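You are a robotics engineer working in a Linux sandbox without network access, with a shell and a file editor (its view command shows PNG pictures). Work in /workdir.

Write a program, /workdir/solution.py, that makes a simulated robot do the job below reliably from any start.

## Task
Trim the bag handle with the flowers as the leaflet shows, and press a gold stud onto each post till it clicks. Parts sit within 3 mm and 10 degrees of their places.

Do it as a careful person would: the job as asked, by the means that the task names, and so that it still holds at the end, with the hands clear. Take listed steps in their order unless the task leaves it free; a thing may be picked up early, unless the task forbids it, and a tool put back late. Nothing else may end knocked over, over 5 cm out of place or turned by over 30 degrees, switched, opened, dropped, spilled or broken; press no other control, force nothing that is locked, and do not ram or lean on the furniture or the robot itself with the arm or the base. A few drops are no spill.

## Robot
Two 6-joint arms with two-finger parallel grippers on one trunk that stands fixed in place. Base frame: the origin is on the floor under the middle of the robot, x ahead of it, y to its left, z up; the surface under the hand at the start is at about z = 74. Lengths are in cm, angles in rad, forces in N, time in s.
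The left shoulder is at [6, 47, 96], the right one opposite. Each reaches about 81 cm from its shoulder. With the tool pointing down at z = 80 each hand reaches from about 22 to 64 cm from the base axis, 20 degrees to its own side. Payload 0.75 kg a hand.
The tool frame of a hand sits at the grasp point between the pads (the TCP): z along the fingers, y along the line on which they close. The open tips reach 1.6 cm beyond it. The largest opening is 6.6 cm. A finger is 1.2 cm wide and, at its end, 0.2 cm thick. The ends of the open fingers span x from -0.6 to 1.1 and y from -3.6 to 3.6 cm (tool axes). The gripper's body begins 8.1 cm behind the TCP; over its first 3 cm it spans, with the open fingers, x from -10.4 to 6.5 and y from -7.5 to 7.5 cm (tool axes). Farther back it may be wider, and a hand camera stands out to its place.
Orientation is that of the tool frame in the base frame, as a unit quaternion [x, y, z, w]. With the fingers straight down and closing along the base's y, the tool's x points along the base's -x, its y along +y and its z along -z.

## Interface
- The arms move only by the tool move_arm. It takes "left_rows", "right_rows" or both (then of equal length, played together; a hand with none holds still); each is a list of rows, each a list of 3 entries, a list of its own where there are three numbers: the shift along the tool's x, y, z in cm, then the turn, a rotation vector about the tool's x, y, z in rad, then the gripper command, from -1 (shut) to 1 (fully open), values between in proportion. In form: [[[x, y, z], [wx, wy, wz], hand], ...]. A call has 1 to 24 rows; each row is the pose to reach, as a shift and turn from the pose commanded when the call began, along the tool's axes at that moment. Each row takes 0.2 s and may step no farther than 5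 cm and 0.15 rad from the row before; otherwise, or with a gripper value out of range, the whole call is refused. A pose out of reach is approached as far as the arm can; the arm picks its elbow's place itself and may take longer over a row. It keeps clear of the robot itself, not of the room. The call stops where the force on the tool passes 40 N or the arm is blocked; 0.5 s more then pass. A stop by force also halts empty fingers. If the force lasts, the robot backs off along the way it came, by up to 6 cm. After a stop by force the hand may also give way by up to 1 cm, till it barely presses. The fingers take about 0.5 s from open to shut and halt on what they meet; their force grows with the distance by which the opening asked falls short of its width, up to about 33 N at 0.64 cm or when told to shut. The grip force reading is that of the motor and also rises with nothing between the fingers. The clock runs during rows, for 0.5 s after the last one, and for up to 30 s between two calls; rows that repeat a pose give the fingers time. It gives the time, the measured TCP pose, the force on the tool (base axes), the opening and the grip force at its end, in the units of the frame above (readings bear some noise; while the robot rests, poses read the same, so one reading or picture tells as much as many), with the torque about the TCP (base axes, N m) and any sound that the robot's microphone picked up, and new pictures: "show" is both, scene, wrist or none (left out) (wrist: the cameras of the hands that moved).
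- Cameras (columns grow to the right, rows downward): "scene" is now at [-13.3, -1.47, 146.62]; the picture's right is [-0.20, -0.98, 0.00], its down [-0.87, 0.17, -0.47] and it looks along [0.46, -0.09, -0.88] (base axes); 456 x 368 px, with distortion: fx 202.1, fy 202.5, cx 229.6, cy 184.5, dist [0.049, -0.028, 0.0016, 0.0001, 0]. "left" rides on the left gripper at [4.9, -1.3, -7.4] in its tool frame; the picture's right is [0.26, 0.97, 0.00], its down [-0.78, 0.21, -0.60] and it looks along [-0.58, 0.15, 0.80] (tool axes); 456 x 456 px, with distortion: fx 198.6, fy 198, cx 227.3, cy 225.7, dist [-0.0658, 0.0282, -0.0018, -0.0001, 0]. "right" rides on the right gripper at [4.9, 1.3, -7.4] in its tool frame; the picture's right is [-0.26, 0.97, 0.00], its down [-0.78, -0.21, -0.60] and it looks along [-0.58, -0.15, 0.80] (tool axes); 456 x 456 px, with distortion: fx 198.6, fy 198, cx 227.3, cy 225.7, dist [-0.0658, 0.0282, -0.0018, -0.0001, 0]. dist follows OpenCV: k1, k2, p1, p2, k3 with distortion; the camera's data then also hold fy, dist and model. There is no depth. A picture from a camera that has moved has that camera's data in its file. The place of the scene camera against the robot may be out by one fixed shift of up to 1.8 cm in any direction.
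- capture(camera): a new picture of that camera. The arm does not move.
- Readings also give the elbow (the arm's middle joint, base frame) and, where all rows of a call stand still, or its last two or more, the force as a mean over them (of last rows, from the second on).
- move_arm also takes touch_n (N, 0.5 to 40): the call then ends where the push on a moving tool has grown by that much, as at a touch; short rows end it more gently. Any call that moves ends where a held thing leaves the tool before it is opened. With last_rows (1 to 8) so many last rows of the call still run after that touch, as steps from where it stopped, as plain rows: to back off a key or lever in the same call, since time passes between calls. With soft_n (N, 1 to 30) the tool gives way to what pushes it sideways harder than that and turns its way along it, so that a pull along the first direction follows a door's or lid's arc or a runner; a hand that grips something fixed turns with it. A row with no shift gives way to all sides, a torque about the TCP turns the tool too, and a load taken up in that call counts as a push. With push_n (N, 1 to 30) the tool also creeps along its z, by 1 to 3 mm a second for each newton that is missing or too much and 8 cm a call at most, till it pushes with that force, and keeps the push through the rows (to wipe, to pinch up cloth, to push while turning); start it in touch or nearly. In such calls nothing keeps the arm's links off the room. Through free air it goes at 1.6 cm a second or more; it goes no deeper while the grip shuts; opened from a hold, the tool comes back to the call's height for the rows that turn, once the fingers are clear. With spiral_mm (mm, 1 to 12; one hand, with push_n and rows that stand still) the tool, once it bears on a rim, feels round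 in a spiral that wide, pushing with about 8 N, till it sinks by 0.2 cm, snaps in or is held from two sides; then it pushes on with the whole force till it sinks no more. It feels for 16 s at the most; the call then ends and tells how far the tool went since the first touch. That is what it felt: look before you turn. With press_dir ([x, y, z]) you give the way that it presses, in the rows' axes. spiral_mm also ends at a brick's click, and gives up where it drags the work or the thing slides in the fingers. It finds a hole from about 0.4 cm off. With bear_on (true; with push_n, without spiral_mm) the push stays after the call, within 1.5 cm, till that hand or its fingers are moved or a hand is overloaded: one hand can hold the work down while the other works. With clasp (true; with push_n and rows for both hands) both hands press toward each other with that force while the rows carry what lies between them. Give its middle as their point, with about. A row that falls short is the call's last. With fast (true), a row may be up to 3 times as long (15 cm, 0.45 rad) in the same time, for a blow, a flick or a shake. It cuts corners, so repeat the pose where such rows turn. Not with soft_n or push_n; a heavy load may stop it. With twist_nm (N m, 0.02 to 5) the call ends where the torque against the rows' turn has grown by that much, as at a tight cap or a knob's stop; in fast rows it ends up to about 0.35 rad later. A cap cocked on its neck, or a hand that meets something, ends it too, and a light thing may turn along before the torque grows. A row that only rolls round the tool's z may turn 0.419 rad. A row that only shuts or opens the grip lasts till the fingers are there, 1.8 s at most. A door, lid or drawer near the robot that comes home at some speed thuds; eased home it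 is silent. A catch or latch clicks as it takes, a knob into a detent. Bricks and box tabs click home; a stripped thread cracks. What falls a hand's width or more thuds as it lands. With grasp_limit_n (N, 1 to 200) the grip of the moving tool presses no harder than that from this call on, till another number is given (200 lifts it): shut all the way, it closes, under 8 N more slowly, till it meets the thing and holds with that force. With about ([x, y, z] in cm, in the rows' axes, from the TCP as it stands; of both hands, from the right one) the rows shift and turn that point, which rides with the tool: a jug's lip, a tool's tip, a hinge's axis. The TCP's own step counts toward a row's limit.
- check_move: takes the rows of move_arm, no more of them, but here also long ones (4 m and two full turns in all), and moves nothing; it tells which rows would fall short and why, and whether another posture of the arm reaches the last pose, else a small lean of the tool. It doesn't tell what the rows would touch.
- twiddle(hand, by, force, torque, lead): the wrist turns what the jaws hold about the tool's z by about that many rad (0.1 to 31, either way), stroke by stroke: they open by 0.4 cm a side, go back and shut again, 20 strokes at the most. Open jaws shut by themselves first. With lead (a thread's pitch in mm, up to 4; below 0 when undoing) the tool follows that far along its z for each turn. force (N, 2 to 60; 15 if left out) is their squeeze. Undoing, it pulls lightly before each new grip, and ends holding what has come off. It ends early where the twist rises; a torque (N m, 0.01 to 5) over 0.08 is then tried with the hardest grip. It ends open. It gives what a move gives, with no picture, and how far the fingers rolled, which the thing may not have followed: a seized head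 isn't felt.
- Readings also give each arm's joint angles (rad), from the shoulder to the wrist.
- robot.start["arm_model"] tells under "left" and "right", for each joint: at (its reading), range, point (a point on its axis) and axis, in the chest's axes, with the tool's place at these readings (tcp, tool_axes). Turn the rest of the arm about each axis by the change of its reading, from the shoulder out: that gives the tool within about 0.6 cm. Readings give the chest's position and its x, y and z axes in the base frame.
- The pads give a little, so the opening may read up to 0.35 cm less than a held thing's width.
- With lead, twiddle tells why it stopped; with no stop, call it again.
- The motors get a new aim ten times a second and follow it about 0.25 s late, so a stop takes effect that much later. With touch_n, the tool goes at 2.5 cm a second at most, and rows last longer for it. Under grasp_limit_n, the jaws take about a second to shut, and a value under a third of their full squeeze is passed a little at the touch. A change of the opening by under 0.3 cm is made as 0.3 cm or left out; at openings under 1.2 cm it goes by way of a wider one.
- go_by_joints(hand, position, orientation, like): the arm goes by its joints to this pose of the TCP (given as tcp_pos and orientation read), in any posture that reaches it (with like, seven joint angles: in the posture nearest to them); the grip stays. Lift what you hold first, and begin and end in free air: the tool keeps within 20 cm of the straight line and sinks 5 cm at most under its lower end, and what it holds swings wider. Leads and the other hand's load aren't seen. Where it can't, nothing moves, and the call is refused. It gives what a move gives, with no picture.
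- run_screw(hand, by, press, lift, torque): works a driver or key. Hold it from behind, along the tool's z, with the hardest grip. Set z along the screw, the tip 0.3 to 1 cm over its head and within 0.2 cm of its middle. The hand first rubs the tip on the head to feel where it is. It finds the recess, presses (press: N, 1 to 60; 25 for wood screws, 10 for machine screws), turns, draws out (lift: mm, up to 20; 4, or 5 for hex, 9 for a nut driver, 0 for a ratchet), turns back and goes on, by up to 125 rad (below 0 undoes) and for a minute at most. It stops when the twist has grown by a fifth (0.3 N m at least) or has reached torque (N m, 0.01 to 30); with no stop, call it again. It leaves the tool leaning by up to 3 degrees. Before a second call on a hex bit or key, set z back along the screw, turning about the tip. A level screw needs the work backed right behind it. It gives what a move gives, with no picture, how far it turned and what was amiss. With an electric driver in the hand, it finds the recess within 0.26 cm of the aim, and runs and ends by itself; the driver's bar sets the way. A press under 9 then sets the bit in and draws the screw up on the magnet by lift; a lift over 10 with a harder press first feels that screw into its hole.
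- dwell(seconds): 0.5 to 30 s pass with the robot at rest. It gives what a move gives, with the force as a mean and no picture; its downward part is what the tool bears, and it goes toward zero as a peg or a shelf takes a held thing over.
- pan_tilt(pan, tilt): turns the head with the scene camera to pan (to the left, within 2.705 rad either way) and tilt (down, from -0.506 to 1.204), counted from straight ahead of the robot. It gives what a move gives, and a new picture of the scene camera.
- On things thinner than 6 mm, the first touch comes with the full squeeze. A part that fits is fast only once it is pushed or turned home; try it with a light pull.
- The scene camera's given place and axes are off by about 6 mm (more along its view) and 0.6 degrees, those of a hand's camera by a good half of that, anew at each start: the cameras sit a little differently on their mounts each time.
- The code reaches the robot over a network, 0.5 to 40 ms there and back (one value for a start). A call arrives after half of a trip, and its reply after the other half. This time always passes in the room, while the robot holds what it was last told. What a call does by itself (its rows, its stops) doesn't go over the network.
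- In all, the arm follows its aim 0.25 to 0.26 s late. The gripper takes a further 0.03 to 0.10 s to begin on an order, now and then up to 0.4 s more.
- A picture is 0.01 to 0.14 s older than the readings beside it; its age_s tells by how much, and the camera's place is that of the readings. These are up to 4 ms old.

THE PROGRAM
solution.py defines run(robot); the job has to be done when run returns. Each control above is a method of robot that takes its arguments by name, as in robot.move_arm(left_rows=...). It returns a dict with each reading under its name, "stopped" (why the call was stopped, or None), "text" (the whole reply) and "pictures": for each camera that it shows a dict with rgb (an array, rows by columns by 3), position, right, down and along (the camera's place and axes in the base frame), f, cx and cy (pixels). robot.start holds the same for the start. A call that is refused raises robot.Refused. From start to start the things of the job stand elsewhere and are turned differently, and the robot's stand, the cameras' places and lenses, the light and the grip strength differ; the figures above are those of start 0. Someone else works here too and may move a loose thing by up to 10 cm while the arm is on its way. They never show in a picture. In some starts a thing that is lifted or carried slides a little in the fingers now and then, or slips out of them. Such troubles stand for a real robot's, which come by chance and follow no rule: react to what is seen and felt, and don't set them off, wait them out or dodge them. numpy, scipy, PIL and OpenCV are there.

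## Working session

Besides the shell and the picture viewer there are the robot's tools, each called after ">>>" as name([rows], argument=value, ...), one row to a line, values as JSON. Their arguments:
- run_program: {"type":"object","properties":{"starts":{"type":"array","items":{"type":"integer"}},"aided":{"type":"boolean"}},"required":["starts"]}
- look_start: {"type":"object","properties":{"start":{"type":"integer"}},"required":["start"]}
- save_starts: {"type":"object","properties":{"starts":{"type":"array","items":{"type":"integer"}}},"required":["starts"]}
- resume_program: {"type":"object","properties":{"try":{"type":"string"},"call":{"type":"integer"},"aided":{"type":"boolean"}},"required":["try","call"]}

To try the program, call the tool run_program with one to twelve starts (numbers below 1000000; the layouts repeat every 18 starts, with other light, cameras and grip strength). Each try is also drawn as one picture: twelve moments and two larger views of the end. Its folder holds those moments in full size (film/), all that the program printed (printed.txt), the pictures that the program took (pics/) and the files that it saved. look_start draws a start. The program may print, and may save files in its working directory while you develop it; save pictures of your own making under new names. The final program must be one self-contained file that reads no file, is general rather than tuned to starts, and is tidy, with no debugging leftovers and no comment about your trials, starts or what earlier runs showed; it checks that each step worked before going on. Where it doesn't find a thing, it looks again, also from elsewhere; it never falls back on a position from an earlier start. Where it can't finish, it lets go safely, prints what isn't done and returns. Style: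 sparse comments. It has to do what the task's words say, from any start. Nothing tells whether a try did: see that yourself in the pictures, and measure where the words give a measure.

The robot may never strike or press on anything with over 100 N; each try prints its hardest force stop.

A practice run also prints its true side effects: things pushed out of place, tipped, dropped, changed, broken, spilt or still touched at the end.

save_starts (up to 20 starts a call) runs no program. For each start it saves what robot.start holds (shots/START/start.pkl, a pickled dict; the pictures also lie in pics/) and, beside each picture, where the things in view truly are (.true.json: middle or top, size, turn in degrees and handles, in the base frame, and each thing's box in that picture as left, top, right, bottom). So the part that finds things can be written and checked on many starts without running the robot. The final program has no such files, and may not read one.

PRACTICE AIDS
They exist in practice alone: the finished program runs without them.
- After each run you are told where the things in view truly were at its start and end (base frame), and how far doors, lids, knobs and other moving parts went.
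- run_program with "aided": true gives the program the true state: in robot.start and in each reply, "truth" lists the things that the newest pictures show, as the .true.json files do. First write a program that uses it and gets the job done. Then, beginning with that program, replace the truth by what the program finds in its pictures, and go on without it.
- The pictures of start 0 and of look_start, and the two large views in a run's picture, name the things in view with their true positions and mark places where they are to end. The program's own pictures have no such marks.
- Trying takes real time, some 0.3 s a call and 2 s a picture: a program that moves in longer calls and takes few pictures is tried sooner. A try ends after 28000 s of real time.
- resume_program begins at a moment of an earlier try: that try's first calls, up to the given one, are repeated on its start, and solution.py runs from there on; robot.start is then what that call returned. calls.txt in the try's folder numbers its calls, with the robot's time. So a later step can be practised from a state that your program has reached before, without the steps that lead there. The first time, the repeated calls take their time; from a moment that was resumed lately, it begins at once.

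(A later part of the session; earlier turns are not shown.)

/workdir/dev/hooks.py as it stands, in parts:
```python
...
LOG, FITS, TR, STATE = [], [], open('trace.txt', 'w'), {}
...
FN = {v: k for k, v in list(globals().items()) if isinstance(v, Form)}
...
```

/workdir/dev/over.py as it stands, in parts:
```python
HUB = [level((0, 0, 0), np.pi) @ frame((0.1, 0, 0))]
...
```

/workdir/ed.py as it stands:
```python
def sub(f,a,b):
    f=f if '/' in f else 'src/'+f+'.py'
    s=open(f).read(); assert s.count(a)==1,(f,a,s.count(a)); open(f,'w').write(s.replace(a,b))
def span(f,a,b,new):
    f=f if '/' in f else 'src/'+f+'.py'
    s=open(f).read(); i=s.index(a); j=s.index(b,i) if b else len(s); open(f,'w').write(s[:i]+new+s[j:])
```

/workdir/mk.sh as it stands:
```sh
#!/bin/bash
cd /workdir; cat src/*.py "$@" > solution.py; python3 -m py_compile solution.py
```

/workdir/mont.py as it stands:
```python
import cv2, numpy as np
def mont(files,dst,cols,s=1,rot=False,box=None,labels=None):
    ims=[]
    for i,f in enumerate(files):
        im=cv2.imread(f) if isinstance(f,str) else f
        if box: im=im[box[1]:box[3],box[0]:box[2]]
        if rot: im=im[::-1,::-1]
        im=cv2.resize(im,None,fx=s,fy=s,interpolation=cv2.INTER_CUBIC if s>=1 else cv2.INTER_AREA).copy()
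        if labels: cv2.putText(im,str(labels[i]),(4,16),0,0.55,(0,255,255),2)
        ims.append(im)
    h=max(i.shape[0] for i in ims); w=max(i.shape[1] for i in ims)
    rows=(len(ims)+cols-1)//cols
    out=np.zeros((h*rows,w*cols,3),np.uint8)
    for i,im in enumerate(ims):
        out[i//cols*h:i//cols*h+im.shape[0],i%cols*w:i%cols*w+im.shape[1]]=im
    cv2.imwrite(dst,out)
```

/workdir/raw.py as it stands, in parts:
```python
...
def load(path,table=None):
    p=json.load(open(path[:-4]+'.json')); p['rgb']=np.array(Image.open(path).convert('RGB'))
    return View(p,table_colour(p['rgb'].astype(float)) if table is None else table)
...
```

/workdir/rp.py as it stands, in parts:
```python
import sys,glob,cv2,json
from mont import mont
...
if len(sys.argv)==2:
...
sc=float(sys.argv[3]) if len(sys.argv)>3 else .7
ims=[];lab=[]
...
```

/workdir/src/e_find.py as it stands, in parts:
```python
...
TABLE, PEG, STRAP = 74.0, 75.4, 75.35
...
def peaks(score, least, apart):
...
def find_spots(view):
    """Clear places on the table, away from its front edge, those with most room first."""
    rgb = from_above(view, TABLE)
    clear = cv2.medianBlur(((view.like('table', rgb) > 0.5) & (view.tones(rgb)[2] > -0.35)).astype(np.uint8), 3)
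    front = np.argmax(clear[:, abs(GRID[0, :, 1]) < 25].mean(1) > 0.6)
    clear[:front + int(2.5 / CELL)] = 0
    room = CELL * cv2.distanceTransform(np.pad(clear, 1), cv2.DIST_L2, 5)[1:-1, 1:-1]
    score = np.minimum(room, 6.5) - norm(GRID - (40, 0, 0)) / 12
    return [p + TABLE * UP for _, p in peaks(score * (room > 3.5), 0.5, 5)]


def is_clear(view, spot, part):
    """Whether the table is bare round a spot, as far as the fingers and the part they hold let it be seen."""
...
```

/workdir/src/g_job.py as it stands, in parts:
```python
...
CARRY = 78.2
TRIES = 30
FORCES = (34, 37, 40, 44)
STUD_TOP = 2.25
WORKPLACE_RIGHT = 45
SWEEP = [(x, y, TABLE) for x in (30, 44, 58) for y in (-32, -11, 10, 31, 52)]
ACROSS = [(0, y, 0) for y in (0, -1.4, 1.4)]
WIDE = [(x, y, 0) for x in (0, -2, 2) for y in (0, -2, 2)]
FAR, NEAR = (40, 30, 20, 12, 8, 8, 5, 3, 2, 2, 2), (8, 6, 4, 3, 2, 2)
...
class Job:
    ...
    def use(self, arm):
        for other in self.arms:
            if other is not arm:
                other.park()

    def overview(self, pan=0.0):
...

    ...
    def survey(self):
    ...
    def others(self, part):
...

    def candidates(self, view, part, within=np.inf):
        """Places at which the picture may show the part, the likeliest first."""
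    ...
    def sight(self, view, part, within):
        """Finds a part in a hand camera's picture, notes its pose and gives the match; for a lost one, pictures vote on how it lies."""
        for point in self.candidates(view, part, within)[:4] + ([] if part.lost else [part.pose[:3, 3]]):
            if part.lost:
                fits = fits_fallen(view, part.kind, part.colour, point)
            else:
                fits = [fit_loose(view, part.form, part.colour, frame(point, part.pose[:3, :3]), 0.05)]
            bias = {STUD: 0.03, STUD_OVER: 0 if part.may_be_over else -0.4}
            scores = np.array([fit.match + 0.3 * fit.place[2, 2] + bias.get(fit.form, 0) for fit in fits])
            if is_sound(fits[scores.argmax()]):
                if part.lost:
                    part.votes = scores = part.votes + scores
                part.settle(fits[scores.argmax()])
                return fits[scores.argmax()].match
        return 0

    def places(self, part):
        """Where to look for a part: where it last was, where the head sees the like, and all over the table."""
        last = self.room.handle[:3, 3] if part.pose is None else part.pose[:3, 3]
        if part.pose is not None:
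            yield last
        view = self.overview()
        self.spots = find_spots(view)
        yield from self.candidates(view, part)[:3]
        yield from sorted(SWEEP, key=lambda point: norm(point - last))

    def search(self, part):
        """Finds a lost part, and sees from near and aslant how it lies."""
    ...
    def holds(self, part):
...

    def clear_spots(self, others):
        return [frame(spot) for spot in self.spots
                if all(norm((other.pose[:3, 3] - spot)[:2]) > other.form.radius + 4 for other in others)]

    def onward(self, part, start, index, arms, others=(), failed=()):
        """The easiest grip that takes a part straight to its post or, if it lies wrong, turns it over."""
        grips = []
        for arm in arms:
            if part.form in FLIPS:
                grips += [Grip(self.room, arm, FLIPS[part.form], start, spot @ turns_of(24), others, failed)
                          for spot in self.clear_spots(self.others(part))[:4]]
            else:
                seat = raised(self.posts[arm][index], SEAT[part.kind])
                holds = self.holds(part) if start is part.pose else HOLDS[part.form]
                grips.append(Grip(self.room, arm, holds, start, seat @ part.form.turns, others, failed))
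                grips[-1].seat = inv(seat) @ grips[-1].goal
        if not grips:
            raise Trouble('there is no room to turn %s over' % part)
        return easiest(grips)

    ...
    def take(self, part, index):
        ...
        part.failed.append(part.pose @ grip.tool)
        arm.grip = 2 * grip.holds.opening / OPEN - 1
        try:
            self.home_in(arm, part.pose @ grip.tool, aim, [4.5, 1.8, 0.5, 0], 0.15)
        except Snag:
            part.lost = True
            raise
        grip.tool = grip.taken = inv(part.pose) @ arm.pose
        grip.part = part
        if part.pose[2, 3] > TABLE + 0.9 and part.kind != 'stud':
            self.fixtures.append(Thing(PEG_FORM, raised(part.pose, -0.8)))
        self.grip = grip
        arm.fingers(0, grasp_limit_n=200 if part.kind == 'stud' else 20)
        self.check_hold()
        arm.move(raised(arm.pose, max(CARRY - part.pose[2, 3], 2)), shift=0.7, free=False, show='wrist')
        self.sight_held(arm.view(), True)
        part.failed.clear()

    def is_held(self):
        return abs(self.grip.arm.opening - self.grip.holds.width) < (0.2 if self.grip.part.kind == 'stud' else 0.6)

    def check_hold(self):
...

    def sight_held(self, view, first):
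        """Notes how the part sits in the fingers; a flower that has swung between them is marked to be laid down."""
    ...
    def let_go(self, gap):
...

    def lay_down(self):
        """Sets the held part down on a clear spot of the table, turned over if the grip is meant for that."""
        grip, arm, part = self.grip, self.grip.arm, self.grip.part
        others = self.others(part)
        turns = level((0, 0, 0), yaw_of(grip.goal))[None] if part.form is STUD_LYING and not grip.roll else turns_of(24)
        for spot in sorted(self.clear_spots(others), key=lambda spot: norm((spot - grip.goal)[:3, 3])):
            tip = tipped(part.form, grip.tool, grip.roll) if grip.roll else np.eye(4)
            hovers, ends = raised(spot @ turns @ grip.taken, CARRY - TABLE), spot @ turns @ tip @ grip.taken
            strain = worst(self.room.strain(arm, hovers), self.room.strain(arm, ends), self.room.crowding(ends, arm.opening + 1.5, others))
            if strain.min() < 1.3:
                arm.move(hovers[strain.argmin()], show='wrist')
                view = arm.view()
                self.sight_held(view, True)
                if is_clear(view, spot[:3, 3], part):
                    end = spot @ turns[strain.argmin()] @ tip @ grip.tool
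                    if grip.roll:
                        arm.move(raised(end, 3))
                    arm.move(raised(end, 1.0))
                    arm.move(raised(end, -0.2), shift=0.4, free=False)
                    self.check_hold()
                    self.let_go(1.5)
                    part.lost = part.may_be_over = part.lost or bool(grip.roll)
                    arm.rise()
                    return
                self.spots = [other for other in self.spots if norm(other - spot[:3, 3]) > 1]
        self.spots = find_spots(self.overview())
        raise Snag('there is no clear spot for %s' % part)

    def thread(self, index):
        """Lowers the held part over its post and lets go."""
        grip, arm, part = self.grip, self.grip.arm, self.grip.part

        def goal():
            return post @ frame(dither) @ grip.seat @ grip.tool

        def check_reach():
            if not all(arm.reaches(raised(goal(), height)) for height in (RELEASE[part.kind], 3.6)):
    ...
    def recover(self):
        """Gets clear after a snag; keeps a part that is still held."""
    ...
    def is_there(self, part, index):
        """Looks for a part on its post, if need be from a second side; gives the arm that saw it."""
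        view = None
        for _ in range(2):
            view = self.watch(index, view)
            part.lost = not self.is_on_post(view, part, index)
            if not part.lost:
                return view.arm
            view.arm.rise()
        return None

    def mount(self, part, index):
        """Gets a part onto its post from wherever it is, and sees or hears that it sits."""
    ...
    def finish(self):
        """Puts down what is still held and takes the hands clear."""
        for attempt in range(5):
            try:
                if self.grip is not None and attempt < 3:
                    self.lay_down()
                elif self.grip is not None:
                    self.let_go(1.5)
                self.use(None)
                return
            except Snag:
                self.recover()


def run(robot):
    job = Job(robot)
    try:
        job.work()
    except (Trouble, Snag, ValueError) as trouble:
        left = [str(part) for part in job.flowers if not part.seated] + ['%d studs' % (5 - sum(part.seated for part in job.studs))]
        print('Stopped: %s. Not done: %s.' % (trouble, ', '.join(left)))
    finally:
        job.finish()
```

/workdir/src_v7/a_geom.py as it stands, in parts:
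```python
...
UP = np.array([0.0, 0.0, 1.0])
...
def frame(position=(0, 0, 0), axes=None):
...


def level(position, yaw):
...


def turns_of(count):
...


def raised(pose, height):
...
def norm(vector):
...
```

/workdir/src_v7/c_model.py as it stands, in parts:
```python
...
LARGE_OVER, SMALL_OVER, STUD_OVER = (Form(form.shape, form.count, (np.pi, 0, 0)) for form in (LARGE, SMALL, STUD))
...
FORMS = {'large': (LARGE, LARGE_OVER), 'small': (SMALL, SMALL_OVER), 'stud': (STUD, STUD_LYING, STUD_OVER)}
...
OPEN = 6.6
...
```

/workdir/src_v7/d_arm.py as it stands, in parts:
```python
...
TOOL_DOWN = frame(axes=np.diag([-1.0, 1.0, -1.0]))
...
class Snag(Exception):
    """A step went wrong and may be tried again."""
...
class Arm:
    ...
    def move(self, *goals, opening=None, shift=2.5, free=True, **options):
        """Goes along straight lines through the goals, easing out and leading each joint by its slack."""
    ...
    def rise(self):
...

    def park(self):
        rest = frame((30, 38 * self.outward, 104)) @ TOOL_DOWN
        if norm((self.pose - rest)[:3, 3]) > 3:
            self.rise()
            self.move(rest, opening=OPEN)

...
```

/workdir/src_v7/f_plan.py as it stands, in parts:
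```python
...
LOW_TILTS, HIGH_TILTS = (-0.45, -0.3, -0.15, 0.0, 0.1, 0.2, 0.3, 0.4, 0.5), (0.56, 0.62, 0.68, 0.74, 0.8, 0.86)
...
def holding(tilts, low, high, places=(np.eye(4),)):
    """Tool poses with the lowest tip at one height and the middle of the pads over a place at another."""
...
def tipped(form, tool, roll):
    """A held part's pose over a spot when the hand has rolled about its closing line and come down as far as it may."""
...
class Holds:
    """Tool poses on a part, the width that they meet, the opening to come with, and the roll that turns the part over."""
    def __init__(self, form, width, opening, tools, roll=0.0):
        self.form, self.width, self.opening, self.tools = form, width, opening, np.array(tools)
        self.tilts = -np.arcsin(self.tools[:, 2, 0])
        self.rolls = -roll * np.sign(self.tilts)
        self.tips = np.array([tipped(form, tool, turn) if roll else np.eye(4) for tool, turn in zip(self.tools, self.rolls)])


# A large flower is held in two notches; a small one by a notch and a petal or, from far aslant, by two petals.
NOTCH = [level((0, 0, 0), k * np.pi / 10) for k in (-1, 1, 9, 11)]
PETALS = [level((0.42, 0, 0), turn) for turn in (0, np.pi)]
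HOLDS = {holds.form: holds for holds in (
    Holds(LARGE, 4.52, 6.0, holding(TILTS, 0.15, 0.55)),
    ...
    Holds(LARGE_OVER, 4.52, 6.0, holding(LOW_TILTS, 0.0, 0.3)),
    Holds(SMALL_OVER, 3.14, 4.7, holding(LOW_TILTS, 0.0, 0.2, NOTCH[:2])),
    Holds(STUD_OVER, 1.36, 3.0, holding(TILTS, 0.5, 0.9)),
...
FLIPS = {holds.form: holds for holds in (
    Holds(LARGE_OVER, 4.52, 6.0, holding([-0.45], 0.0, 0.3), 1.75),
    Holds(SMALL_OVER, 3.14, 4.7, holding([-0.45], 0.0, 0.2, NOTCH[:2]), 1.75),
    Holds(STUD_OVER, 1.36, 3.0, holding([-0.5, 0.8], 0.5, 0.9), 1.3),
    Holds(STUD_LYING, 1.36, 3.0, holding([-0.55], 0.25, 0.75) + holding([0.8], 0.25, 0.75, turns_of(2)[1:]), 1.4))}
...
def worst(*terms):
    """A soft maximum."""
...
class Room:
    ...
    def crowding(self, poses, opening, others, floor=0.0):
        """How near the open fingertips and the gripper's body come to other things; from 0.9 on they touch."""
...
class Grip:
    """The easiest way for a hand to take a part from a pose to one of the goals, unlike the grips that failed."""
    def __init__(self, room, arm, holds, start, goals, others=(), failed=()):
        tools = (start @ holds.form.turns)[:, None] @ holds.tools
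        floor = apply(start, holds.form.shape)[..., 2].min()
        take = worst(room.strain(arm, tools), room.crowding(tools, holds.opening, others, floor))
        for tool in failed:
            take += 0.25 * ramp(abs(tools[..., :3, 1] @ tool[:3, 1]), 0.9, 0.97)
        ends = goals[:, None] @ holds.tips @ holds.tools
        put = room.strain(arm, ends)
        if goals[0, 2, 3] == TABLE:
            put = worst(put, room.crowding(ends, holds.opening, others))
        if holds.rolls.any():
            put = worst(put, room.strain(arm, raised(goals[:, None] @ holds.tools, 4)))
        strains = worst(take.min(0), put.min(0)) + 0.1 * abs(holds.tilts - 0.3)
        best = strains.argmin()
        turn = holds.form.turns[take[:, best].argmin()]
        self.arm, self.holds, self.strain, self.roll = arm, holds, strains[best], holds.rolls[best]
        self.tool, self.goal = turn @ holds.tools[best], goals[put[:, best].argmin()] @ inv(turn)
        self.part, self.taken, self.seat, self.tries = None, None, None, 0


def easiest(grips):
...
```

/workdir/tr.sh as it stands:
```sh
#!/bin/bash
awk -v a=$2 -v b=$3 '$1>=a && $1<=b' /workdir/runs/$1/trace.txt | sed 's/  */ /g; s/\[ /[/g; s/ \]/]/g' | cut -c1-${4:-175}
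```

View /workdir/v/a.png

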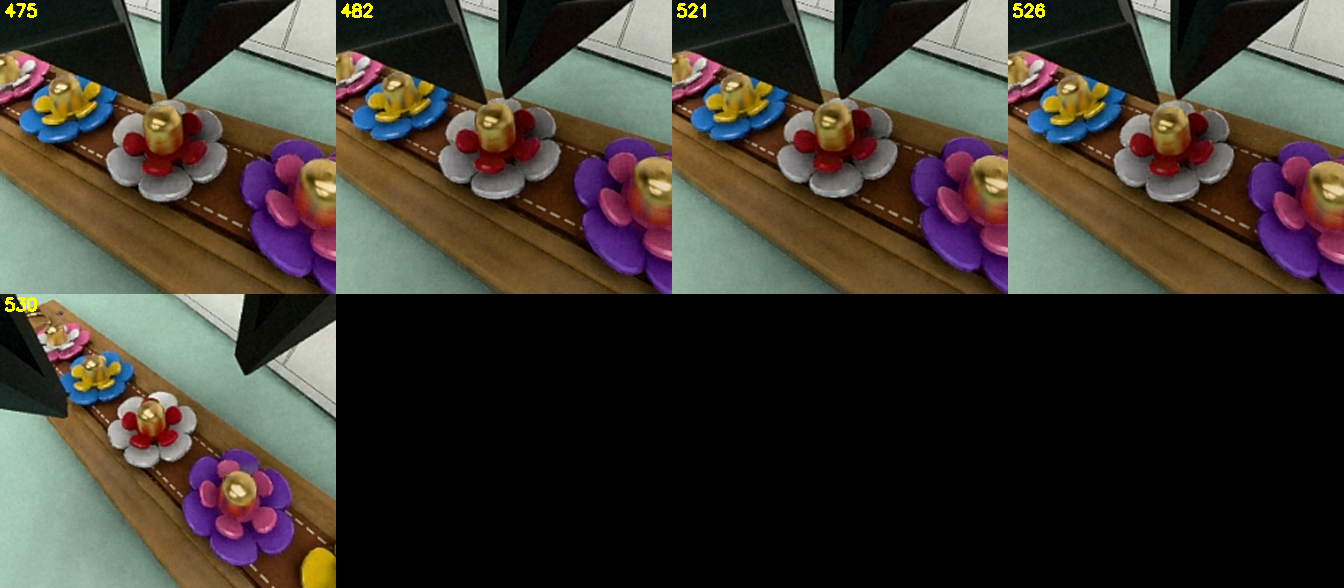

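```bash
cd /workdir && python3 - <<'E'
from ed import *
sub('e_find',"return [p + TABLE * UP for _, p in peaks(score * (room > 3.5), 0.5, 5)]","return [frame(p + TABLE * UP) for _, p in peaks(score * (room > 3.5), 0.5, 5)]")
sub('d_arm','''    def park(self):
        rest = frame((30, 38 * self.outward, 104)) @ TOOL_DOWN
        if norm((self.pose - rest)[:3, 3]) > 3:
            self.rise()
            self.move(rest, opening=OPEN)''','''    def park(self, opening=OPEN):
        rest = frame((30, 38 * self.outward, 104)) @ TOOL_DOWN
        if norm((self.pose - rest)[:3, 3]) > 3:
            self.rise()
            self.move(rest, opening=opening)''')
sub('g_job',"                other.park()","                other.park(None if self.grip else OPEN)")
sub('f_plan','''        self.tilts = -np.arcsin(self.tools[:, 2, 0])
''','''        self.play = 0.2 if form in FORMS['stud'] else 1.0 if form is SMALL_OVER else 0.6
        self.tilts = -np.arcsin(self.tools[:, 2, 0])
''')
sub('f_plan','''# A large flower is held in two notches; a small one by a notch and a petal or, from far aslant, by two petals.
''','''# A large flower is held in two notches; a small one by a notch and a petal or, from far aslant, by two petals.
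# Upside down, a small one is held by its hub, with a corner of each pad in a notch.
''')
sub('f_plan','''HOLDS = {holds.form''','''HUB = [level((-0.1, 0, 0), turn) for turn in (0, np.pi)]
HOLDS = {holds.form''')
sub('f_plan',"Holds(SMALL_OVER, 3.14, 4.7, holding(LOW_TILTS, 0.0, 0.2, NOTCH[:2])),","Holds(SMALL_OVER, 2.55, 4.7, holding((0.3, 0.4, 0.5), 0.2, 0.6, HUB[:1]) + holding((-0.3, -0.45), 0.2, 0.6, HUB[1:])),")
sub('f_plan',"Holds(SMALL_OVER, 3.14, 4.7, holding([-0.45], 0.0, 0.2, NOTCH[:2]), 1.75),","Holds(SMALL_OVER, 2.55, 4.7, holding([-0.45], 0.2, 0.6, HUB[1:]), 1.75),")
sub('f_plan',"        self.part, self.taken, self.seat, self.tries = None, None, None, 0\n","""        self.part, self.origin, self.taken, self.seat, self.tries = None, None, None, None, 0

    def setting(self):
        \"\"\"The tool's pose over a spot that sets the held part down.\"\"\"
        return tipped(self.part.form, self.tool, self.roll) @ self.tool if self.roll else self.tool
""")
sub('g_job',"< (0.2 if self.grip.part.kind == 'stud' else 0.6)","< self.grip.holds.play")
sub('g_job',"FORCES = (34, 37, 40, 44)","FORCES = (34, 38, 43, 49, 55)")
sub('g_job',"SWEEP = [(x, y, TABLE) for x in (30, 44, 58) for y in (-32, -11, 10, 31, 52)]","SWEEP = np.array([(x, y, 0) for x in (-26, -15, -4, 7) for y in range(-39, 40, 13)])")
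sub('g_job','''        yield from self.candidates(view, part)[:3]
        yield from sorted(SWEEP, key=lambda point: norm(point - last))''','''        yield from self.candidates(view, part)[:5]
        yield from sorted(self.room.handle[:3, 3] + SWEEP, key=lambda point: norm(point - last))''')
sub('g_job',"self.candidates(view, part, within)[:4]","self.candidates(view, part, within)[:5]")
span('g_job',"    def clear_spots(self","    def onward(",'''    def clear_spots(self, others):
        return [spot for spot in self.spots if all(norm((other.pose - spot)[:2, 3]) > other.form.radius + 4 for other in others)]

''')
sub('g_job','''                grips += [Grip(self.room, arm, FLIPS[part.form], start, spot @ turns_of(24), others, failed)
                          for spot in self.clear_spots(self.others(part))[:4]]''','''                spots = sorted(self.clear_spots(self.others(part)), key=lambda spot: norm(spot[:2, 3]) < ROLLING_ROOM)
                grips += [Grip(self.room, arm, FLIPS[part.form], start, spot @ turns_of(24), others, failed) for spot in spots[:4]]''')
sub('g_job',"WORKPLACE_RIGHT = 45\n","WORKPLACE_RIGHT = 45\n# Nearer to the robot than this, a hand that rolls over may meet the trunk.\nROLLING_ROOM = 41\n")
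sub('g_job',"        grip.part = part\n","        grip.part, grip.origin = part, arm.pose\n")
span('g_job',"        for spot in sorted(self.clear_spots(others), key=lambda spot: norm((spot - grip.goal)[:3, 3])):","    def thread(",'''        for spot in sorted(self.clear_spots(others), key=lambda spot: norm((spot - grip.goal)[:3, 3])):
            hovers, ends = raised(spot @ turns @ grip.taken, CARRY - TABLE), spot @ turns @ grip.setting()
            strain = worst(self.room.strain(arm, hovers, 0.03), self.room.strain(arm, ends, 0.03),
                           self.room.crowding(ends, arm.opening + 1.5, others))
            if strain.min() < 1.3:
                self.spots = [other for other in self.spots if other is not spot]
                arm.move(hovers[strain.argmin()], show='wrist')
                view = arm.view()
                self.sight_held(view, True)
                if is_clear(view, spot[:3, 3], part):
                    end = spot @ turns[strain.argmin()] @ grip.setting()
                    if grip.roll:
                        arm.move(raised(end, 3))
                    arm.move(raised(end, 1.0))
                    arm.move(raised(end, -0.2), shift=0.4, free=False)
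                    self.check_hold()
                    self.let_go(1.5)
                    self.spots.insert(0, spot)
                    part.lost = part.may_be_over = part.lost or bool(grip.roll)
                    arm.rise()
                    return
        grip.roll = 0.0
        self.spots = find_spots(self.overview())
        raise Snag('there is no clear spot for %s' % part)

''')
span('g_job',"        for attempt in range(5):","def run(robot)",'''        for attempt in range(6):
            try:
                if self.grip is not None and attempt < 3:
                    self.lay_down()
                elif self.grip is not None:
                    if attempt < 5:
                        self.grip.arm.move(raised(self.grip.origin, 5), raised(self.grip.origin, 0.3), free=False)
                    self.let_go(1.5)
                self.use(None)
                return
            except Snag:
                self.recover()


''')
E
cat > dev/resume.py <<'E'


_init = Job.__init__


def _resumed(self, robot):
    start = dict(robot.start)
    rows = [[[0, 0, -k], [0, 0, 0], 1] for k in (2, 4, 5, 5, 5)]
    start.update(robot.move_arm(left_rows=rows, right_rows=rows, show='wrist'))
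    robot.start = start
    _init(self, robot)


Job.__init__ = _resumed


class _Held(Exception):
    pass


def _thread(self, index):
    raise _Held


Job.thread = _thread


def _work(self):
    self.survey()
    part = self.flowers[WHICH]
    part.pose, part.lost = frame(WHERE), True
    # relay practice first: keeps it overturned
    for k in range(RELAYS):
        try:
            if part.lost:
                self.search(part)
            if part.form is not SMALL_OVER:
                break
            keep, Job.choose = Job.choose, lambda s, p, i, arms: easiest(
                Grip(s.room, a, HOLDS[p.form], p.pose, spot @ turns_of(24), s.others(p), p.failed) for a in arms for spot in s.clear_spots(s.others(p))[k % 3:k % 3 + 1])
            try:
                self.take(part, 2)
            finally:
                Job.choose = keep
            print(len(LOG), 'relay %.2f' % np.arcsin(-self.grip.taken[2, 0]), self.grip.arm.opening, part.lost)
            self.lay_down()
        except Snag:
            self.recover()
            if self.grip:
                self.lay_down()
    try:
        self.mount(part, WHICH - 5)
    except _Held:
        print(len(LOG), 'HELD', FN[part.form])
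        self.grip.seat = None


Job.work = _work
E
grep -h 'found SMALL_OVER' runs/035_start1{09,11,19}/trace.txt | cut -c1-60 | tr '\n' ';'; for r in 109 111 119; do grep -B3 'found SMALL_OVER' runs/035_start$r/trace.txt | grep SEARCH | tr '\n' ';'; echo; done
```

```text
173 found SMALL_OVER [35.19 -2.98 74.02] y17;241 found SMALL_OVER [35.09 -6.98 74.02] y8;254 found SMALL_OVER [35.09 -6.94 74.07] y8;269 found SMALL_OVER [35.09 -6.79 74.03] y11;328 found SMALL_OVER [36.72 -0.93 73.67] y30;488 found SMALL_OVER [50.99 20.1  73.66] y9;515 found SMALL_OVER [41.2   6.02 74.46] y6;528 found SMALL_OVER [39.62  4.77 74.18] y6;572 found SMALL_OVER [36.32 -5.77 74.11] y8;842 found SMALL_OVER [32.13  6.25 73.78] y29;27 found SMALL_OVER [ 55.32 -24.34  73.61] y23;49 found SMALL_OVER [ 50.46 -20.84  73.68] y-10;67 found SMALL_OVER [37.72  6.47 73.92] y-27;82 found SMALL_OVER [36.02  5.3  73.96] y35;375 found SMALL_OVER [38.91  8.86 73.96] y-32;474 found SMALL_OVER [35.86  4.75 74.04] y6;169 SEARCH the small red flower;237 SEARCH the small red flower;250 SEARCH the small red flower;266 SEARCH the small red flower;324 SEARCH the small red flower;485 SEARCH the small blue flower;509 SEARCH the small blue flower;525 SEARCH the small blue flower;568 SEARCH the small blue flower;
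837 SEARCH the small blue flower;
24 SEARCH the small red flower;44 SEARCH the small red flower;65 SEARCH the small red flower;79 SEARCH the small red flower;371 SEARCH the small blue flower;470 SEARCH the small blue flower;
```

```bash
cd /workdir && sed -i 's/    part = self.flowers\[WHICH\]/    part = self.flowers[7]/; s/    part.pose, part.lost = frame(WHERE), True/    part.pose, part.lost = None, True/; s/range(RELAYS)/range(3)/; s/WHICH - 5/2/' dev/resume.py && ./mk.sh dev/hooks.py dev/resume.py && grep -v move_arm runs/035_start119/calls.txt | head -8 | tr '\n' ';'; python3 - <<'E'
import pickle
st,L,F=pickle.load(open('/workdir/runs/035_start119/log.pkl','rb'))
print([(i+1,l[0]) for i,l in enumerate(L) if l[0]!='move_arm'][:8])
E
```

```text
2 3.4 s go_by_joints;4 8.0 s go_by_joints;5 9.1 s pan_tilt;36 101.3 s go_by_joints;43 122.3 s pan_tilt;47 129.7 s pan_tilt;94 246.2 s go_by_joints;96 248.8 s go_by_joints;[(2, 'go_by_joints'), (4, 'go_by_joints'), (5, 'pan_tilt'), (36, 'go_by_joints'), (43, 'pan_tilt'), (47, 'pan_tilt'), (94, 'go_by_joints'), (96, 'go_by_joints')]
```

>>> resume_program(try="035_start119", call=24, aided=true)

```text
start 119: the program ran to its end; ended at 295 s after 98 calls; force stops 0; side effects: none; picture: runs/036_start119/film.png
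truly, at the start (base frame, cm): large flower middle [51.5, 34.2, 75.8], turned -44.0 degrees; large flower middle [43.8, 38.9, 75.8], turned -95.0 degrees; large flower middle [50.8, 26.2, 75.8], turned -27.0 degrees; large flower middle [42.5, 22.9, 75.8], turned -61.0 degrees; large flower middle [43.2, 30.9, 75.8], turned -78.0 degrees; small flower middle [41.8, -8.2, 75.8], turned -46.0 degrees; small flower middle [49.2, -8.0, 75.8], turned 5.0 degrees; small flower middle [38.8, -2.3, 75.8], turned -63.0 degrees; small flower middle [46.2, -2.2, 75.8], turned -12.0 degrees; small flower middle [44.9, -14.0, 75.8], turned -29.0 degrees; press stud middle [37.4, -21.6, 74.7], turned -51.0 degrees; press stud middle [41.2, 9.5, 74.7], turned 94.0 degrees; press stud middle [36.5, 11.5, 74.7], turned 151.0 degrees; press stud middle [50.5, 9.9, 74.7], turned 139.0 degrees; large peg board middle [47.2, 30.6, 75.0], turned -95.0 degrees; small peg board middle [44.7, -6.6, 75.0], turned -63.0 degrees
truly, at the end (base frame, cm): large flower middle [51.5, 34.2, 75.8], turned -44.0 degrees; large flower middle [43.8, 38.9, 75.8], turned -95.0 degrees; large flower middle [50.8, 26.2, 75.8], turned -27.0 degrees; large flower middle [42.5, 22.9, 75.8], turned -61.0 degrees; large flower middle [43.2, 30.9, 75.8], turned -78.0 degrees; small flower middle [41.7, -8.0, 75.8], turned -46.0 degrees; small flower middle [49.1, -7.9, 75.8], turned 5.0 degrees; small flower middle [60.0, -15.8, 74.4], turned -127.0 degrees; small flower middle [46.1, -2.0, 75.8], turned -12.0 degrees; small flower middle [44.7, -13.9, 75.8], turned -29.0 degrees; press stud middle [37.4, -21.6, 74.7], turned -51.0 degrees; press stud middle [50.5, 9.9, 74.7], turned 139.0 degrees;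 letter c stamp middle [47.4, -38.7, 76.0], turned -90.0 degrees; letter a stamp middle [47.4, -43.9, 76.0], turned -90.0 degrees; letter m stamp middle [47.4, -49.1, 76.0], turned -90.0 degrees; large peg board middle [47.2, 30.6, 75.0], turned -95.0 degrees
14 found SMALL_OVER T(55.3 -24.7 74.0 y-119 t180)
22 relay 0.30 3.22 False
34 relay 0.29 3.19 False
46 relay 0.39 2.47 True
48 snag the right arm was stopped ): the held thing left the tool; t
52 found SMALL_OVER T(53.4 -12.1 74.0 y-174 t169)
61 snag the right arm was stopped ): the held thing left the tool; t
66 found SMALL_OVER T(53.5 -12.2 73.9 y-173 t167)
67 snag a pose is out of reach 
84 found SMALL T(48.8 -25.2 74.0 y-114 t0)
92 HELD SMALL
END ? ? ? ? ? | ? ? ? ? ? | ? ? ? ? ?
seated 0 calls 98 cpu 16
```

>>> resume_program(try="035_start109", call=169, aided=true)

```text
start 109: the program ran to its end; ended at 502 s after 9 calls; force stops 0; side effects: none; picture: runs/037_start109/film.png
truly, at the start (base frame, cm): large flower middle [35.5, 22.6, 75.8], turned -33.0 degrees; large flower middle [27.1, 25.7, 75.8], turned -84.0 degrees; large flower middle [36.4, 14.6, 75.8], turned -16.0 degrees; large flower middle [28.9, 9.8, 75.8], turned -50.0 degrees; large flower middle [28.0, 17.7, 75.8], turned -67.0 degrees; small flower middle [34.4, -28.9, 75.8], turned -76.0 degrees; small flower middle [40.8, -32.6, 75.8], turned -25.0 degrees; small flower middle [34.7, -22.4, 75.8], turned -93.0 degrees; small flower middle [41.2, -26.0, 75.8], turned -42.0 degrees; small flower middle [34.0, -35.5, 75.8], turned -59.0 degrees; press stud middle [32.6, -8.9, 74.7], turned -154.0 degrees; press stud middle [37.8, -11.6, 74.7], turned 28.0 degrees; press stud middle [24.4, -14.7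, 74.7], turned 167.0 degrees; press stud middle [23.5, 2.2, 74.7], turned -49.0 degrees; press stud middle [27.5, -2.3, 74.7], turned 72.0 degrees; small peg board middle [37.6, -29.1, 75.0], turned -93.0 degrees
truly, at the end (base frame, cm): large flower middle [35.5, 22.6, 75.8], turned -33.0 degrees; large flower middle [27.1, 25.7, 75.8], turned -84.0 degrees; large flower middle [36.4, 14.6, 75.8], turned -16.0 degrees; large flower middle [28.9, 9.8, 75.8], turned -50.0 degrees; large flower middle [28.0, 17.7, 75.8], turned -67.0 degrees; small flower middle [34.3, -29.0, 75.8], turned -76.0 degrees; small flower middle [40.8, -32.6, 75.8], turned -25.0 degrees; small flower middle [34.7, -3.1, 74.4], turned 161.0 degrees; small flower middle [41.1, -26.0, 75.8], turned -42.0 degrees; small flower middle [34.0, -35.6, 75.8], turned -59.0 degrees; press stud middle [32.6, -8.9, 74.7], turned -154.0 degrees; press stud middle [37.8, -11.6, 74.7], turned 28.0 degrees; press stud middle [24.4, -14.7, 74.7], turned 167.0 degrees; small peg board middle [37.6, -29.1, 75.0], turned -93.0 degrees; letter c stamp middle [37.4, -53.7, 76.0], turned -90.0 degrees; letter e stamp middle [43.6, -53.7, 76.0], turned -90.0 degrees
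Stopped: the left hand does not see the handle. Not done: the large pink flower, the large blue flower, the large white flower, the large purple flower, the large yellow flower, the small white flower, the small yellow flower, the small red flower, the small pink flower, the small blue flower, 5 studs.
END ? ? ? ? ? | ? ? ? ? ? | ? ? ? ? ?
seated 0 calls 9 cpu 3
```

```bash
cd /workdir && ./tr.sh 037_start109 0 10 150 | head -24; ls runs/037_start109/pics | tail -8 | tr '\n' ' '; python3 rp.py 037_start109 0-999 0.6 2>&1 | tail -1; ./tr.sh 036_start119 36 70 130 | sed 's/T(.*//' | grep -v hndl | head -50
```

```text
7 STUDY_HANDLE
8 hndl 4 [0, 38, 0, 0, 0, 0, 0] [46.51 -15.12 75.84] d [0.02 -0.19 0.49 0.07 1.24 -1.3] rel 
8 hndl 4 [2, 0, 0, 0, 0, 0, 0] [44.61 -15.04 75.42] d [-0.06 -0.09 0.07 0.01 0.38 -0.18] rel 
8 hndl 4 [90, 78, 0, 0, 0, 5, 5] [49.38 -13.16 75.8] d [-1.94 0.68 0.45 0.44 2.72 -0.83] rel 
8 hndl 4 [7, 38, 0, 0, 0, 0, 0] [46.6 -13.1 75.78] d [-0. -0.1 0.43 0.03 1.83 -1.08] rel 
8 hndl 4 [7, 0, 0, 0, 0, 0, 0] [44.65 -13.08 75.33] d [-0.02 -0.05 -0.02 0.01 0.05 -0.22] rel 
8 hndl 4 [90, 78, 0, 0, 0, 5, 5] [49.39 -13.16 75.8] d [0.06 0.69 0.45 0.46 2.73 -0.82] rel 
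8 hndl 4 [0, 38, 0, 0, 0, 0, 0] [46.46 -17.12 75.81] d [0.02 -0.24 0.46 0.07 1.14 -1.34] rel 
8 hndl 4 [2, 0, 0, 0, 0, 0, 0] [44.61 -17.09 75.31] d [-0.01 -0.09 -0.04 -0.02 0.01 -0.03] rel 
8 hndl 4 [78, 78, 0, 0, 5, 3, 0] [49.32 -18.64 75.51] d [1.54 0.62 0.16 0.45 2.8 -0.82] rel 
8 STUDY_HANDLE
212_left.json 212_left.png 212_right.json 212_right.png 218_scene.json 218_scene.png 219_right.json 219_right.png 39 TAKE the small red flower 2
40 part SMALL_OVER red sh 0.88 [60.45 -15.34 73.6] d [-0.01 0.36 -0.26 0.44 -0.55 1.58] 
41 part SMALL_OVER red sh 0.80 [60.17 -15.31 73.8] d [-0.22 -0.18 0.2 0.25 0.08 0.19] 
42 part SMALL_OVER red sh 0.74 [60.18 -15.31 73.85] d [0. 0.01 0.05 0.32 -0.02 0.19] 
43 part SMALL_OVER red sh 0.70 [60.17 -15.3 73.9] d [-0.02 -0. 0.05 -0.06 0.27 0.2] 
44 part SMALL_OVER red sh 0.61 [60.16 -15.32 73.9] d [0.02 -0.02 -0. 0.01 -0.32 -0.78] 
46 part SMALL_OVER red sh 0.15 [59.95 -15.4 77.79] d [-0.25 -0. -0.17 -0.29 -0.5 4.72] 
46 part SMALL_OVER red sh 0.11 [60.33 -15.5 78.04] d [0.02 0.01 0.02 -1.46 -0.72 1.92] 
46 part SMALL_OVER red sh 0.11 [60.33 -15.5 78.15] d [0.06 0.14 0.14 1.95 -1.09 1.04] 
46 part SMALL_OVER red sh 0.07 [60.04 -15.64 78.02] d [0.02 0.01 0.05 0.43 0.05 0.31] 
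46 part SMALL_OVER red sh 0.31 [59.99 -15.62 78.13] d [-0.02 0.03 0.15 -3.32 0.37 -4.61] 
46 opening 2.47
46 LAY_DOWN
47 !! move_arm stopped in row 5 (right hand): the held thing left the tool; the commanded pose is now the measured one []
48 SNAG the right arm was stopped
48 RECOVER
50 MOUNT the small red flower 2
50 TAKE the small red flower 2
50 SEARCH the small red flower
51 fallen [53.2 -12. 74.5] SMALL 0.60 t12 y-33 z73.6 | SMALL_OVER 0.84 t10 y39 z73.9 | 
52 fallen [53.6 -11.6 73.93] SMALL 0.37 t27 y22 z73.3 | SMALL_OVER 0.58 t10 y39 z74.1 | 
52 found SMALL_OVER [53.48 -11.58 74.06] y-32
52 choose right tilt -0.45 strain 1.25 flip [45.4 -23.6 74.]
54 part SMALL_OVER red sh 0.92 [53.66 -11.92 73.89] d [0.04 0.09 -0.17 0.27 -0.24 0.54] 
54 part SMALL yellow sh 0.90 [49.39 -7.5 74.89] d [0.01 0.3 -0.51 -1.92 -0.61 0.53] 
54 choose right tilt -0.45 strain 1.25 flip [45.4 -23.6 74.]
55 part SMALL_OVER red sh 0.82 [53.49 -11.75 74.05] d [-0.26 0.06 0.12 -0.04 -0.44 0.18] 
56 part SMALL_OVER red sh 0.77 [53.45 -11.76 74.17] d [-0.05 -0.03 0.11 -0.24 -0.41 -0.24] 
57 part SMALL_OVER red sh 0.57 [53.4 -11.74 74.24] d [-0.06 -0.01 0.07 0.15 -0.28 0.11] 
58 part SMALL_OVER red sh 0.66 [53.4 -11.76 74.25] d [0.01 -0.02 0.01 -0.38 -0.06 -0.14] 
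60 !! move_arm stopped in row 3 (right hand): the held thing left the tool; the commanded pose is now the measured one []
61 SNAG the right arm was stopped
61 RECOVER
63 TAKE the small red flower 2
63 SEARCH the small red flower
65 fallen [53.4 -12. 74.5] SMALL 0.59 t12 y-30 z73.4 | SMALL_OVER 0.85 t11 y-31 z73.7 | 
66 fallen [53.8 -11.6 73.73] SMALL 0.42 t29 y-1 z73.4 | SMALL_OVER 0.56 t12 y-31 z74.1 | 
66 found SMALL_OVER [53.58 -11.67 74.07] y-31
66 choose right tilt -0.45 strain 1.31 flip [45.4 -23.6 74.]
67 SNAG a pose is out of reach
67 RECOVER
67 TAKE the small red flower 2
67 choose right tilt -0.45 strain 1.32 flip [45.4 -23.6 74.]
68 part SMALL_OVER red sh 0.85 [53.75 -11.95 73.84] d [-0.02 0.01 -0.24 0.11 0.17 0.12] 
68 part SMALL yellow sh 0.90 [49.31 -7.41 75.01] d [0.12 0.18 0.12 -1.17 -0.83 1.03] 
68 choose right tilt -0.45 strain 1.32 flip [45.4 -23.6 74.]
69 part SMALL_OVER red sh 0.73 [53.6 -11.83 74.01] d [-0.22 0.02 0.12 -0.21 -0.54 0.04] 
70 part SMALL_OVER red sh 0.73 [53.53 -11.82 74.12] d [-0.09 -0.02 0.1 -0.01 -0.22 0.17] 
```

View /workdir/v/a.png

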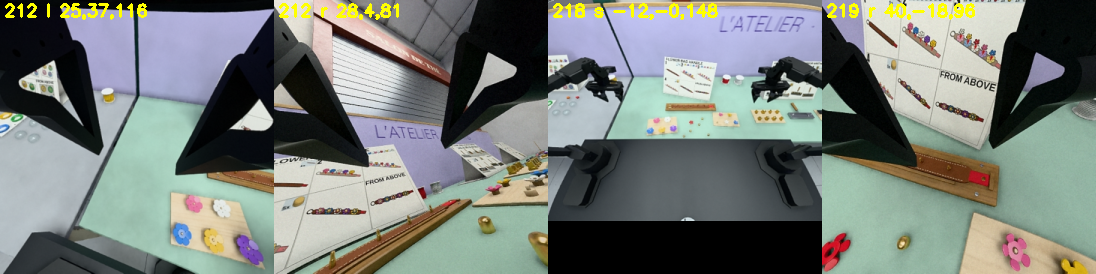

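```bash
cd /workdir && python3 - <<'E'
from ed import *
sub('dev/resume.py',"    robot.start = start\n","    start['arm_model'] = {s: dict(start['arm_model'][s], at=start[s + '_joint angles']) for s in ('left', 'right')}\n    robot.start = start\n")
sub('dev/resume.py',"range(3)","range(2)")
E
./mk.sh dev/hooks.py dev/resume.py
```

```text
(no output)
```

>>> resume_program(try="035_start109", call=169, aided=true)

```text
start 109: the program ran to its end; ended at 655 s after 72 calls; force stops 0; side effects: none; picture: runs/038_start109/film.png
truly, at the start (base frame, cm): large flower middle [35.5, 22.6, 75.8], turned -33.0 degrees; large flower middle [27.1, 25.7, 75.8], turned -84.0 degrees; large flower middle [36.4, 14.6, 75.8], turned -16.0 degrees; large flower middle [28.9, 9.8, 75.8], turned -50.0 degrees; large flower middle [28.0, 17.7, 75.8], turned -67.0 degrees; small flower middle [34.4, -28.9, 75.8], turned -76.0 degrees; small flower middle [40.8, -32.6, 75.8], turned -25.0 degrees; small flower middle [34.7, -22.4, 75.8], turned -93.0 degrees; small flower middle [41.2, -26.0, 75.8], turned -42.0 degrees; small flower middle [34.0, -35.5, 75.8], turned -59.0 degrees; press stud middle [32.6, -8.9, 74.7], turned -154.0 degrees; press stud middle [37.8, -11.6, 74.7], turned 28.0 degrees; press stud middle [24.4, -14.7, 74.7], turned 167.0 degrees; press stud middle [23.5, 2.2, 74.7], turned -49.0 degrees; press stud middle [27.5, -2.3, 74.7], turned 72.0 degrees; small peg board middle [37.6, -29.1, 75.0], turned -93.0 degrees
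truly, at the end (base frame, cm): large flower middle [35.5, 22.6, 75.8], turned -33.0 degrees; large flower middle [27.1, 25.7, 75.8], turned -84.0 degrees; large flower middle [36.4, 14.6, 75.8], turned -16.0 degrees; large flower middle [28.9, 9.8, 75.8], turned -50.0 degrees; large flower middle [28.0, 17.7, 75.8], turned -67.0 degrees; small flower middle [34.3, -29.0, 75.8], turned -76.0 degrees; small flower middle [40.8, -32.6, 75.8], turned -25.0 degrees; small flower middle [41.0, -6.6, 74.4], turned -105.0 degrees; small flower middle [41.1, -26.0, 75.8], turned -42.0 degrees; small flower middle [34.0, -35.6, 75.8], turned -59.0 degrees; press stud middle [32.6, -8.9, 74.7], turned -154.0 degrees; press stud middle [37.8, -11.6, 74.7], turned 28.0 degrees; press stud middle [24.4, -14.7, 74.7], turned 167.0 degrees; small peg board middle [37.6, -29.1, 75.0], turned -93.0 degrees; letter c stamp middle [37.4, -53.7, 76.0], turned -90.0 degrees; letter e stamp middle [43.6, -53.7, 76.0], turned -90.0 degrees
14 found SMALL_OVER T(34.7 -3.1 74.0 y161 t180)
22 relay 0.31 3.2 False
35 snag the left arm was stopped : the held thing left the tool; th
40 found SMALL_OVER T(41.5 1.7 74.0 y164 t180)
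53 snag the left arm was stopped : the held thing left the tool; th
57 found SMALL T(48.9 31.9 74.0 y-22 t0)
66 HELD SMALL
END ? ? ? ? ? | ? ? ? ? ? | ? ? ? ? ?
seated 0 calls 72 cpu 12
```

>>> resume_program(try="035_start119", call=65, aided=true)

```text
start 119: the program ran to its end; ended at 673 s after 205 calls; force stops 1, the hardest at 44 N; side effects: wj small red on the floor; picture: runs/039_start119/film.png
truly, at the start (base frame, cm): large flower middle [51.5, 34.2, 75.8], turned -44.0 degrees; large flower middle [43.8, 38.9, 75.8], turned -95.0 degrees; large flower middle [50.8, 26.2, 75.8], turned -27.0 degrees; large flower middle [42.5, 22.9, 75.8], turned -61.0 degrees; large flower middle [43.2, 30.9, 75.8], turned -78.0 degrees; small flower middle [41.8, -8.2, 75.8], turned -46.0 degrees; small flower middle [49.2, -8.0, 75.8], turned 5.0 degrees; small flower middle [38.8, -2.3, 75.8], turned -63.0 degrees; small flower middle [46.2, -2.2, 75.8], turned -12.0 degrees; small flower middle [44.9, -14.0, 75.8], turned -29.0 degrees; press stud middle [37.4, -21.6, 74.7], turned -51.0 degrees; press stud middle [41.2, 9.5, 74.7], turned 94.0 degrees; press stud middle [36.5, 11.5, 74.7], turned 151.0 degrees; press stud middle [50.5, 9.9, 74.7], turned 139.0 degrees; large peg board middle [47.2, 30.6, 75.0], turned -95.0 degrees; small peg board middle [44.7, -6.6, 75.0], turned -63.0 degrees
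truly, at the end (base frame, cm): large flower middle [51.5, 34.2, 75.8], turned -44.0 degrees; large flower middle [43.8, 38.9, 75.8], turned -95.0 degrees; large flower middle [50.8, 26.2, 75.8], turned -27.0 degrees; large flower middle [42.5, 22.9, 75.8], turned -61.0 degrees; large flower middle [43.2, 30.9, 75.8], turned -78.0 degrees; small flower middle [41.8, -8.1, 75.8], turned -46.0 degrees; small flower middle [49.2, -8.0, 75.8], turned 5.0 degrees; small flower middle [32.9, 39.5, 0.4], turned 22.0 degrees; small flower middle [46.2, -2.1, 75.8], turned -12.0 degrees; small flower middle [44.9, -14.0, 75.8], turned -29.0 degrees; press stud middle [37.4, -21.6, 74.7], turned -51.0 degrees; letter c stamp middle [47.4, -38.7, 76.0], turned -90.0 degrees; letter a stamp middle [47.4, -43.9, 76.0], turned -90.0 degrees; letter m stamp middle [47.4, -49.1, 76.0], turned -90.0 degrees; large peg board middle [47.2, 30.6, 75.0], turned -95.0 degrees; letter e stamp middle [53.6, -38.7, 76.0], turned -90.0 degrees
13 found SMALL_OVER 
22 snag the right arm was stopped ): the held thing left the tool; t
26 found SMALL_OVER T(55.2 -24.3 74.0 y-107 t180)
34 relay 0.30 3.2 False
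45 snag the small red flower is not in the fingers 
49 found SMALL_OVER T(60.0 -16.0 74.0 y-112 t179)
61 snag the right arm was stopped ): the held thing left the tool; t
65 found SMALL_OVER T(37.7 5.5 74.9 y-97 t177)
83 snag the left arm was stopped ): the held thing left the tool; t
89 found SMALL_OVER T(44.0 9.9 74.0 y-143 t180)
97 snag the small red flower is not in the fingers 
102 found SMALL_OVER T(45.0 16.3 74.0 y155 t180)
110 snag the left arm was stopped d thing left the tool; the command
114 found SMALL_OVER T(46.7 12.4 74.0 y166 t180)
142 snag there is no clear spot for the small red flower 
149 snag there is no clear spot for the small red flower 
156 snag there is no clear spot for the small red flower 
163 snag there is no clear spot for the small red flower 
Stopped: the small red flower was not found. Not done: the large pink flower, the large blue flower, the large white flower, the large purple flower, the large yellow flower, the small white flower, the small yellow flower, the small red flower, the small pink flower, the small blue flower, 5 studs.
END ? ? ? ? ? | ? ? ? ? ? | ? ? ? ? ?
seated 0 calls 205 cpu 25
```

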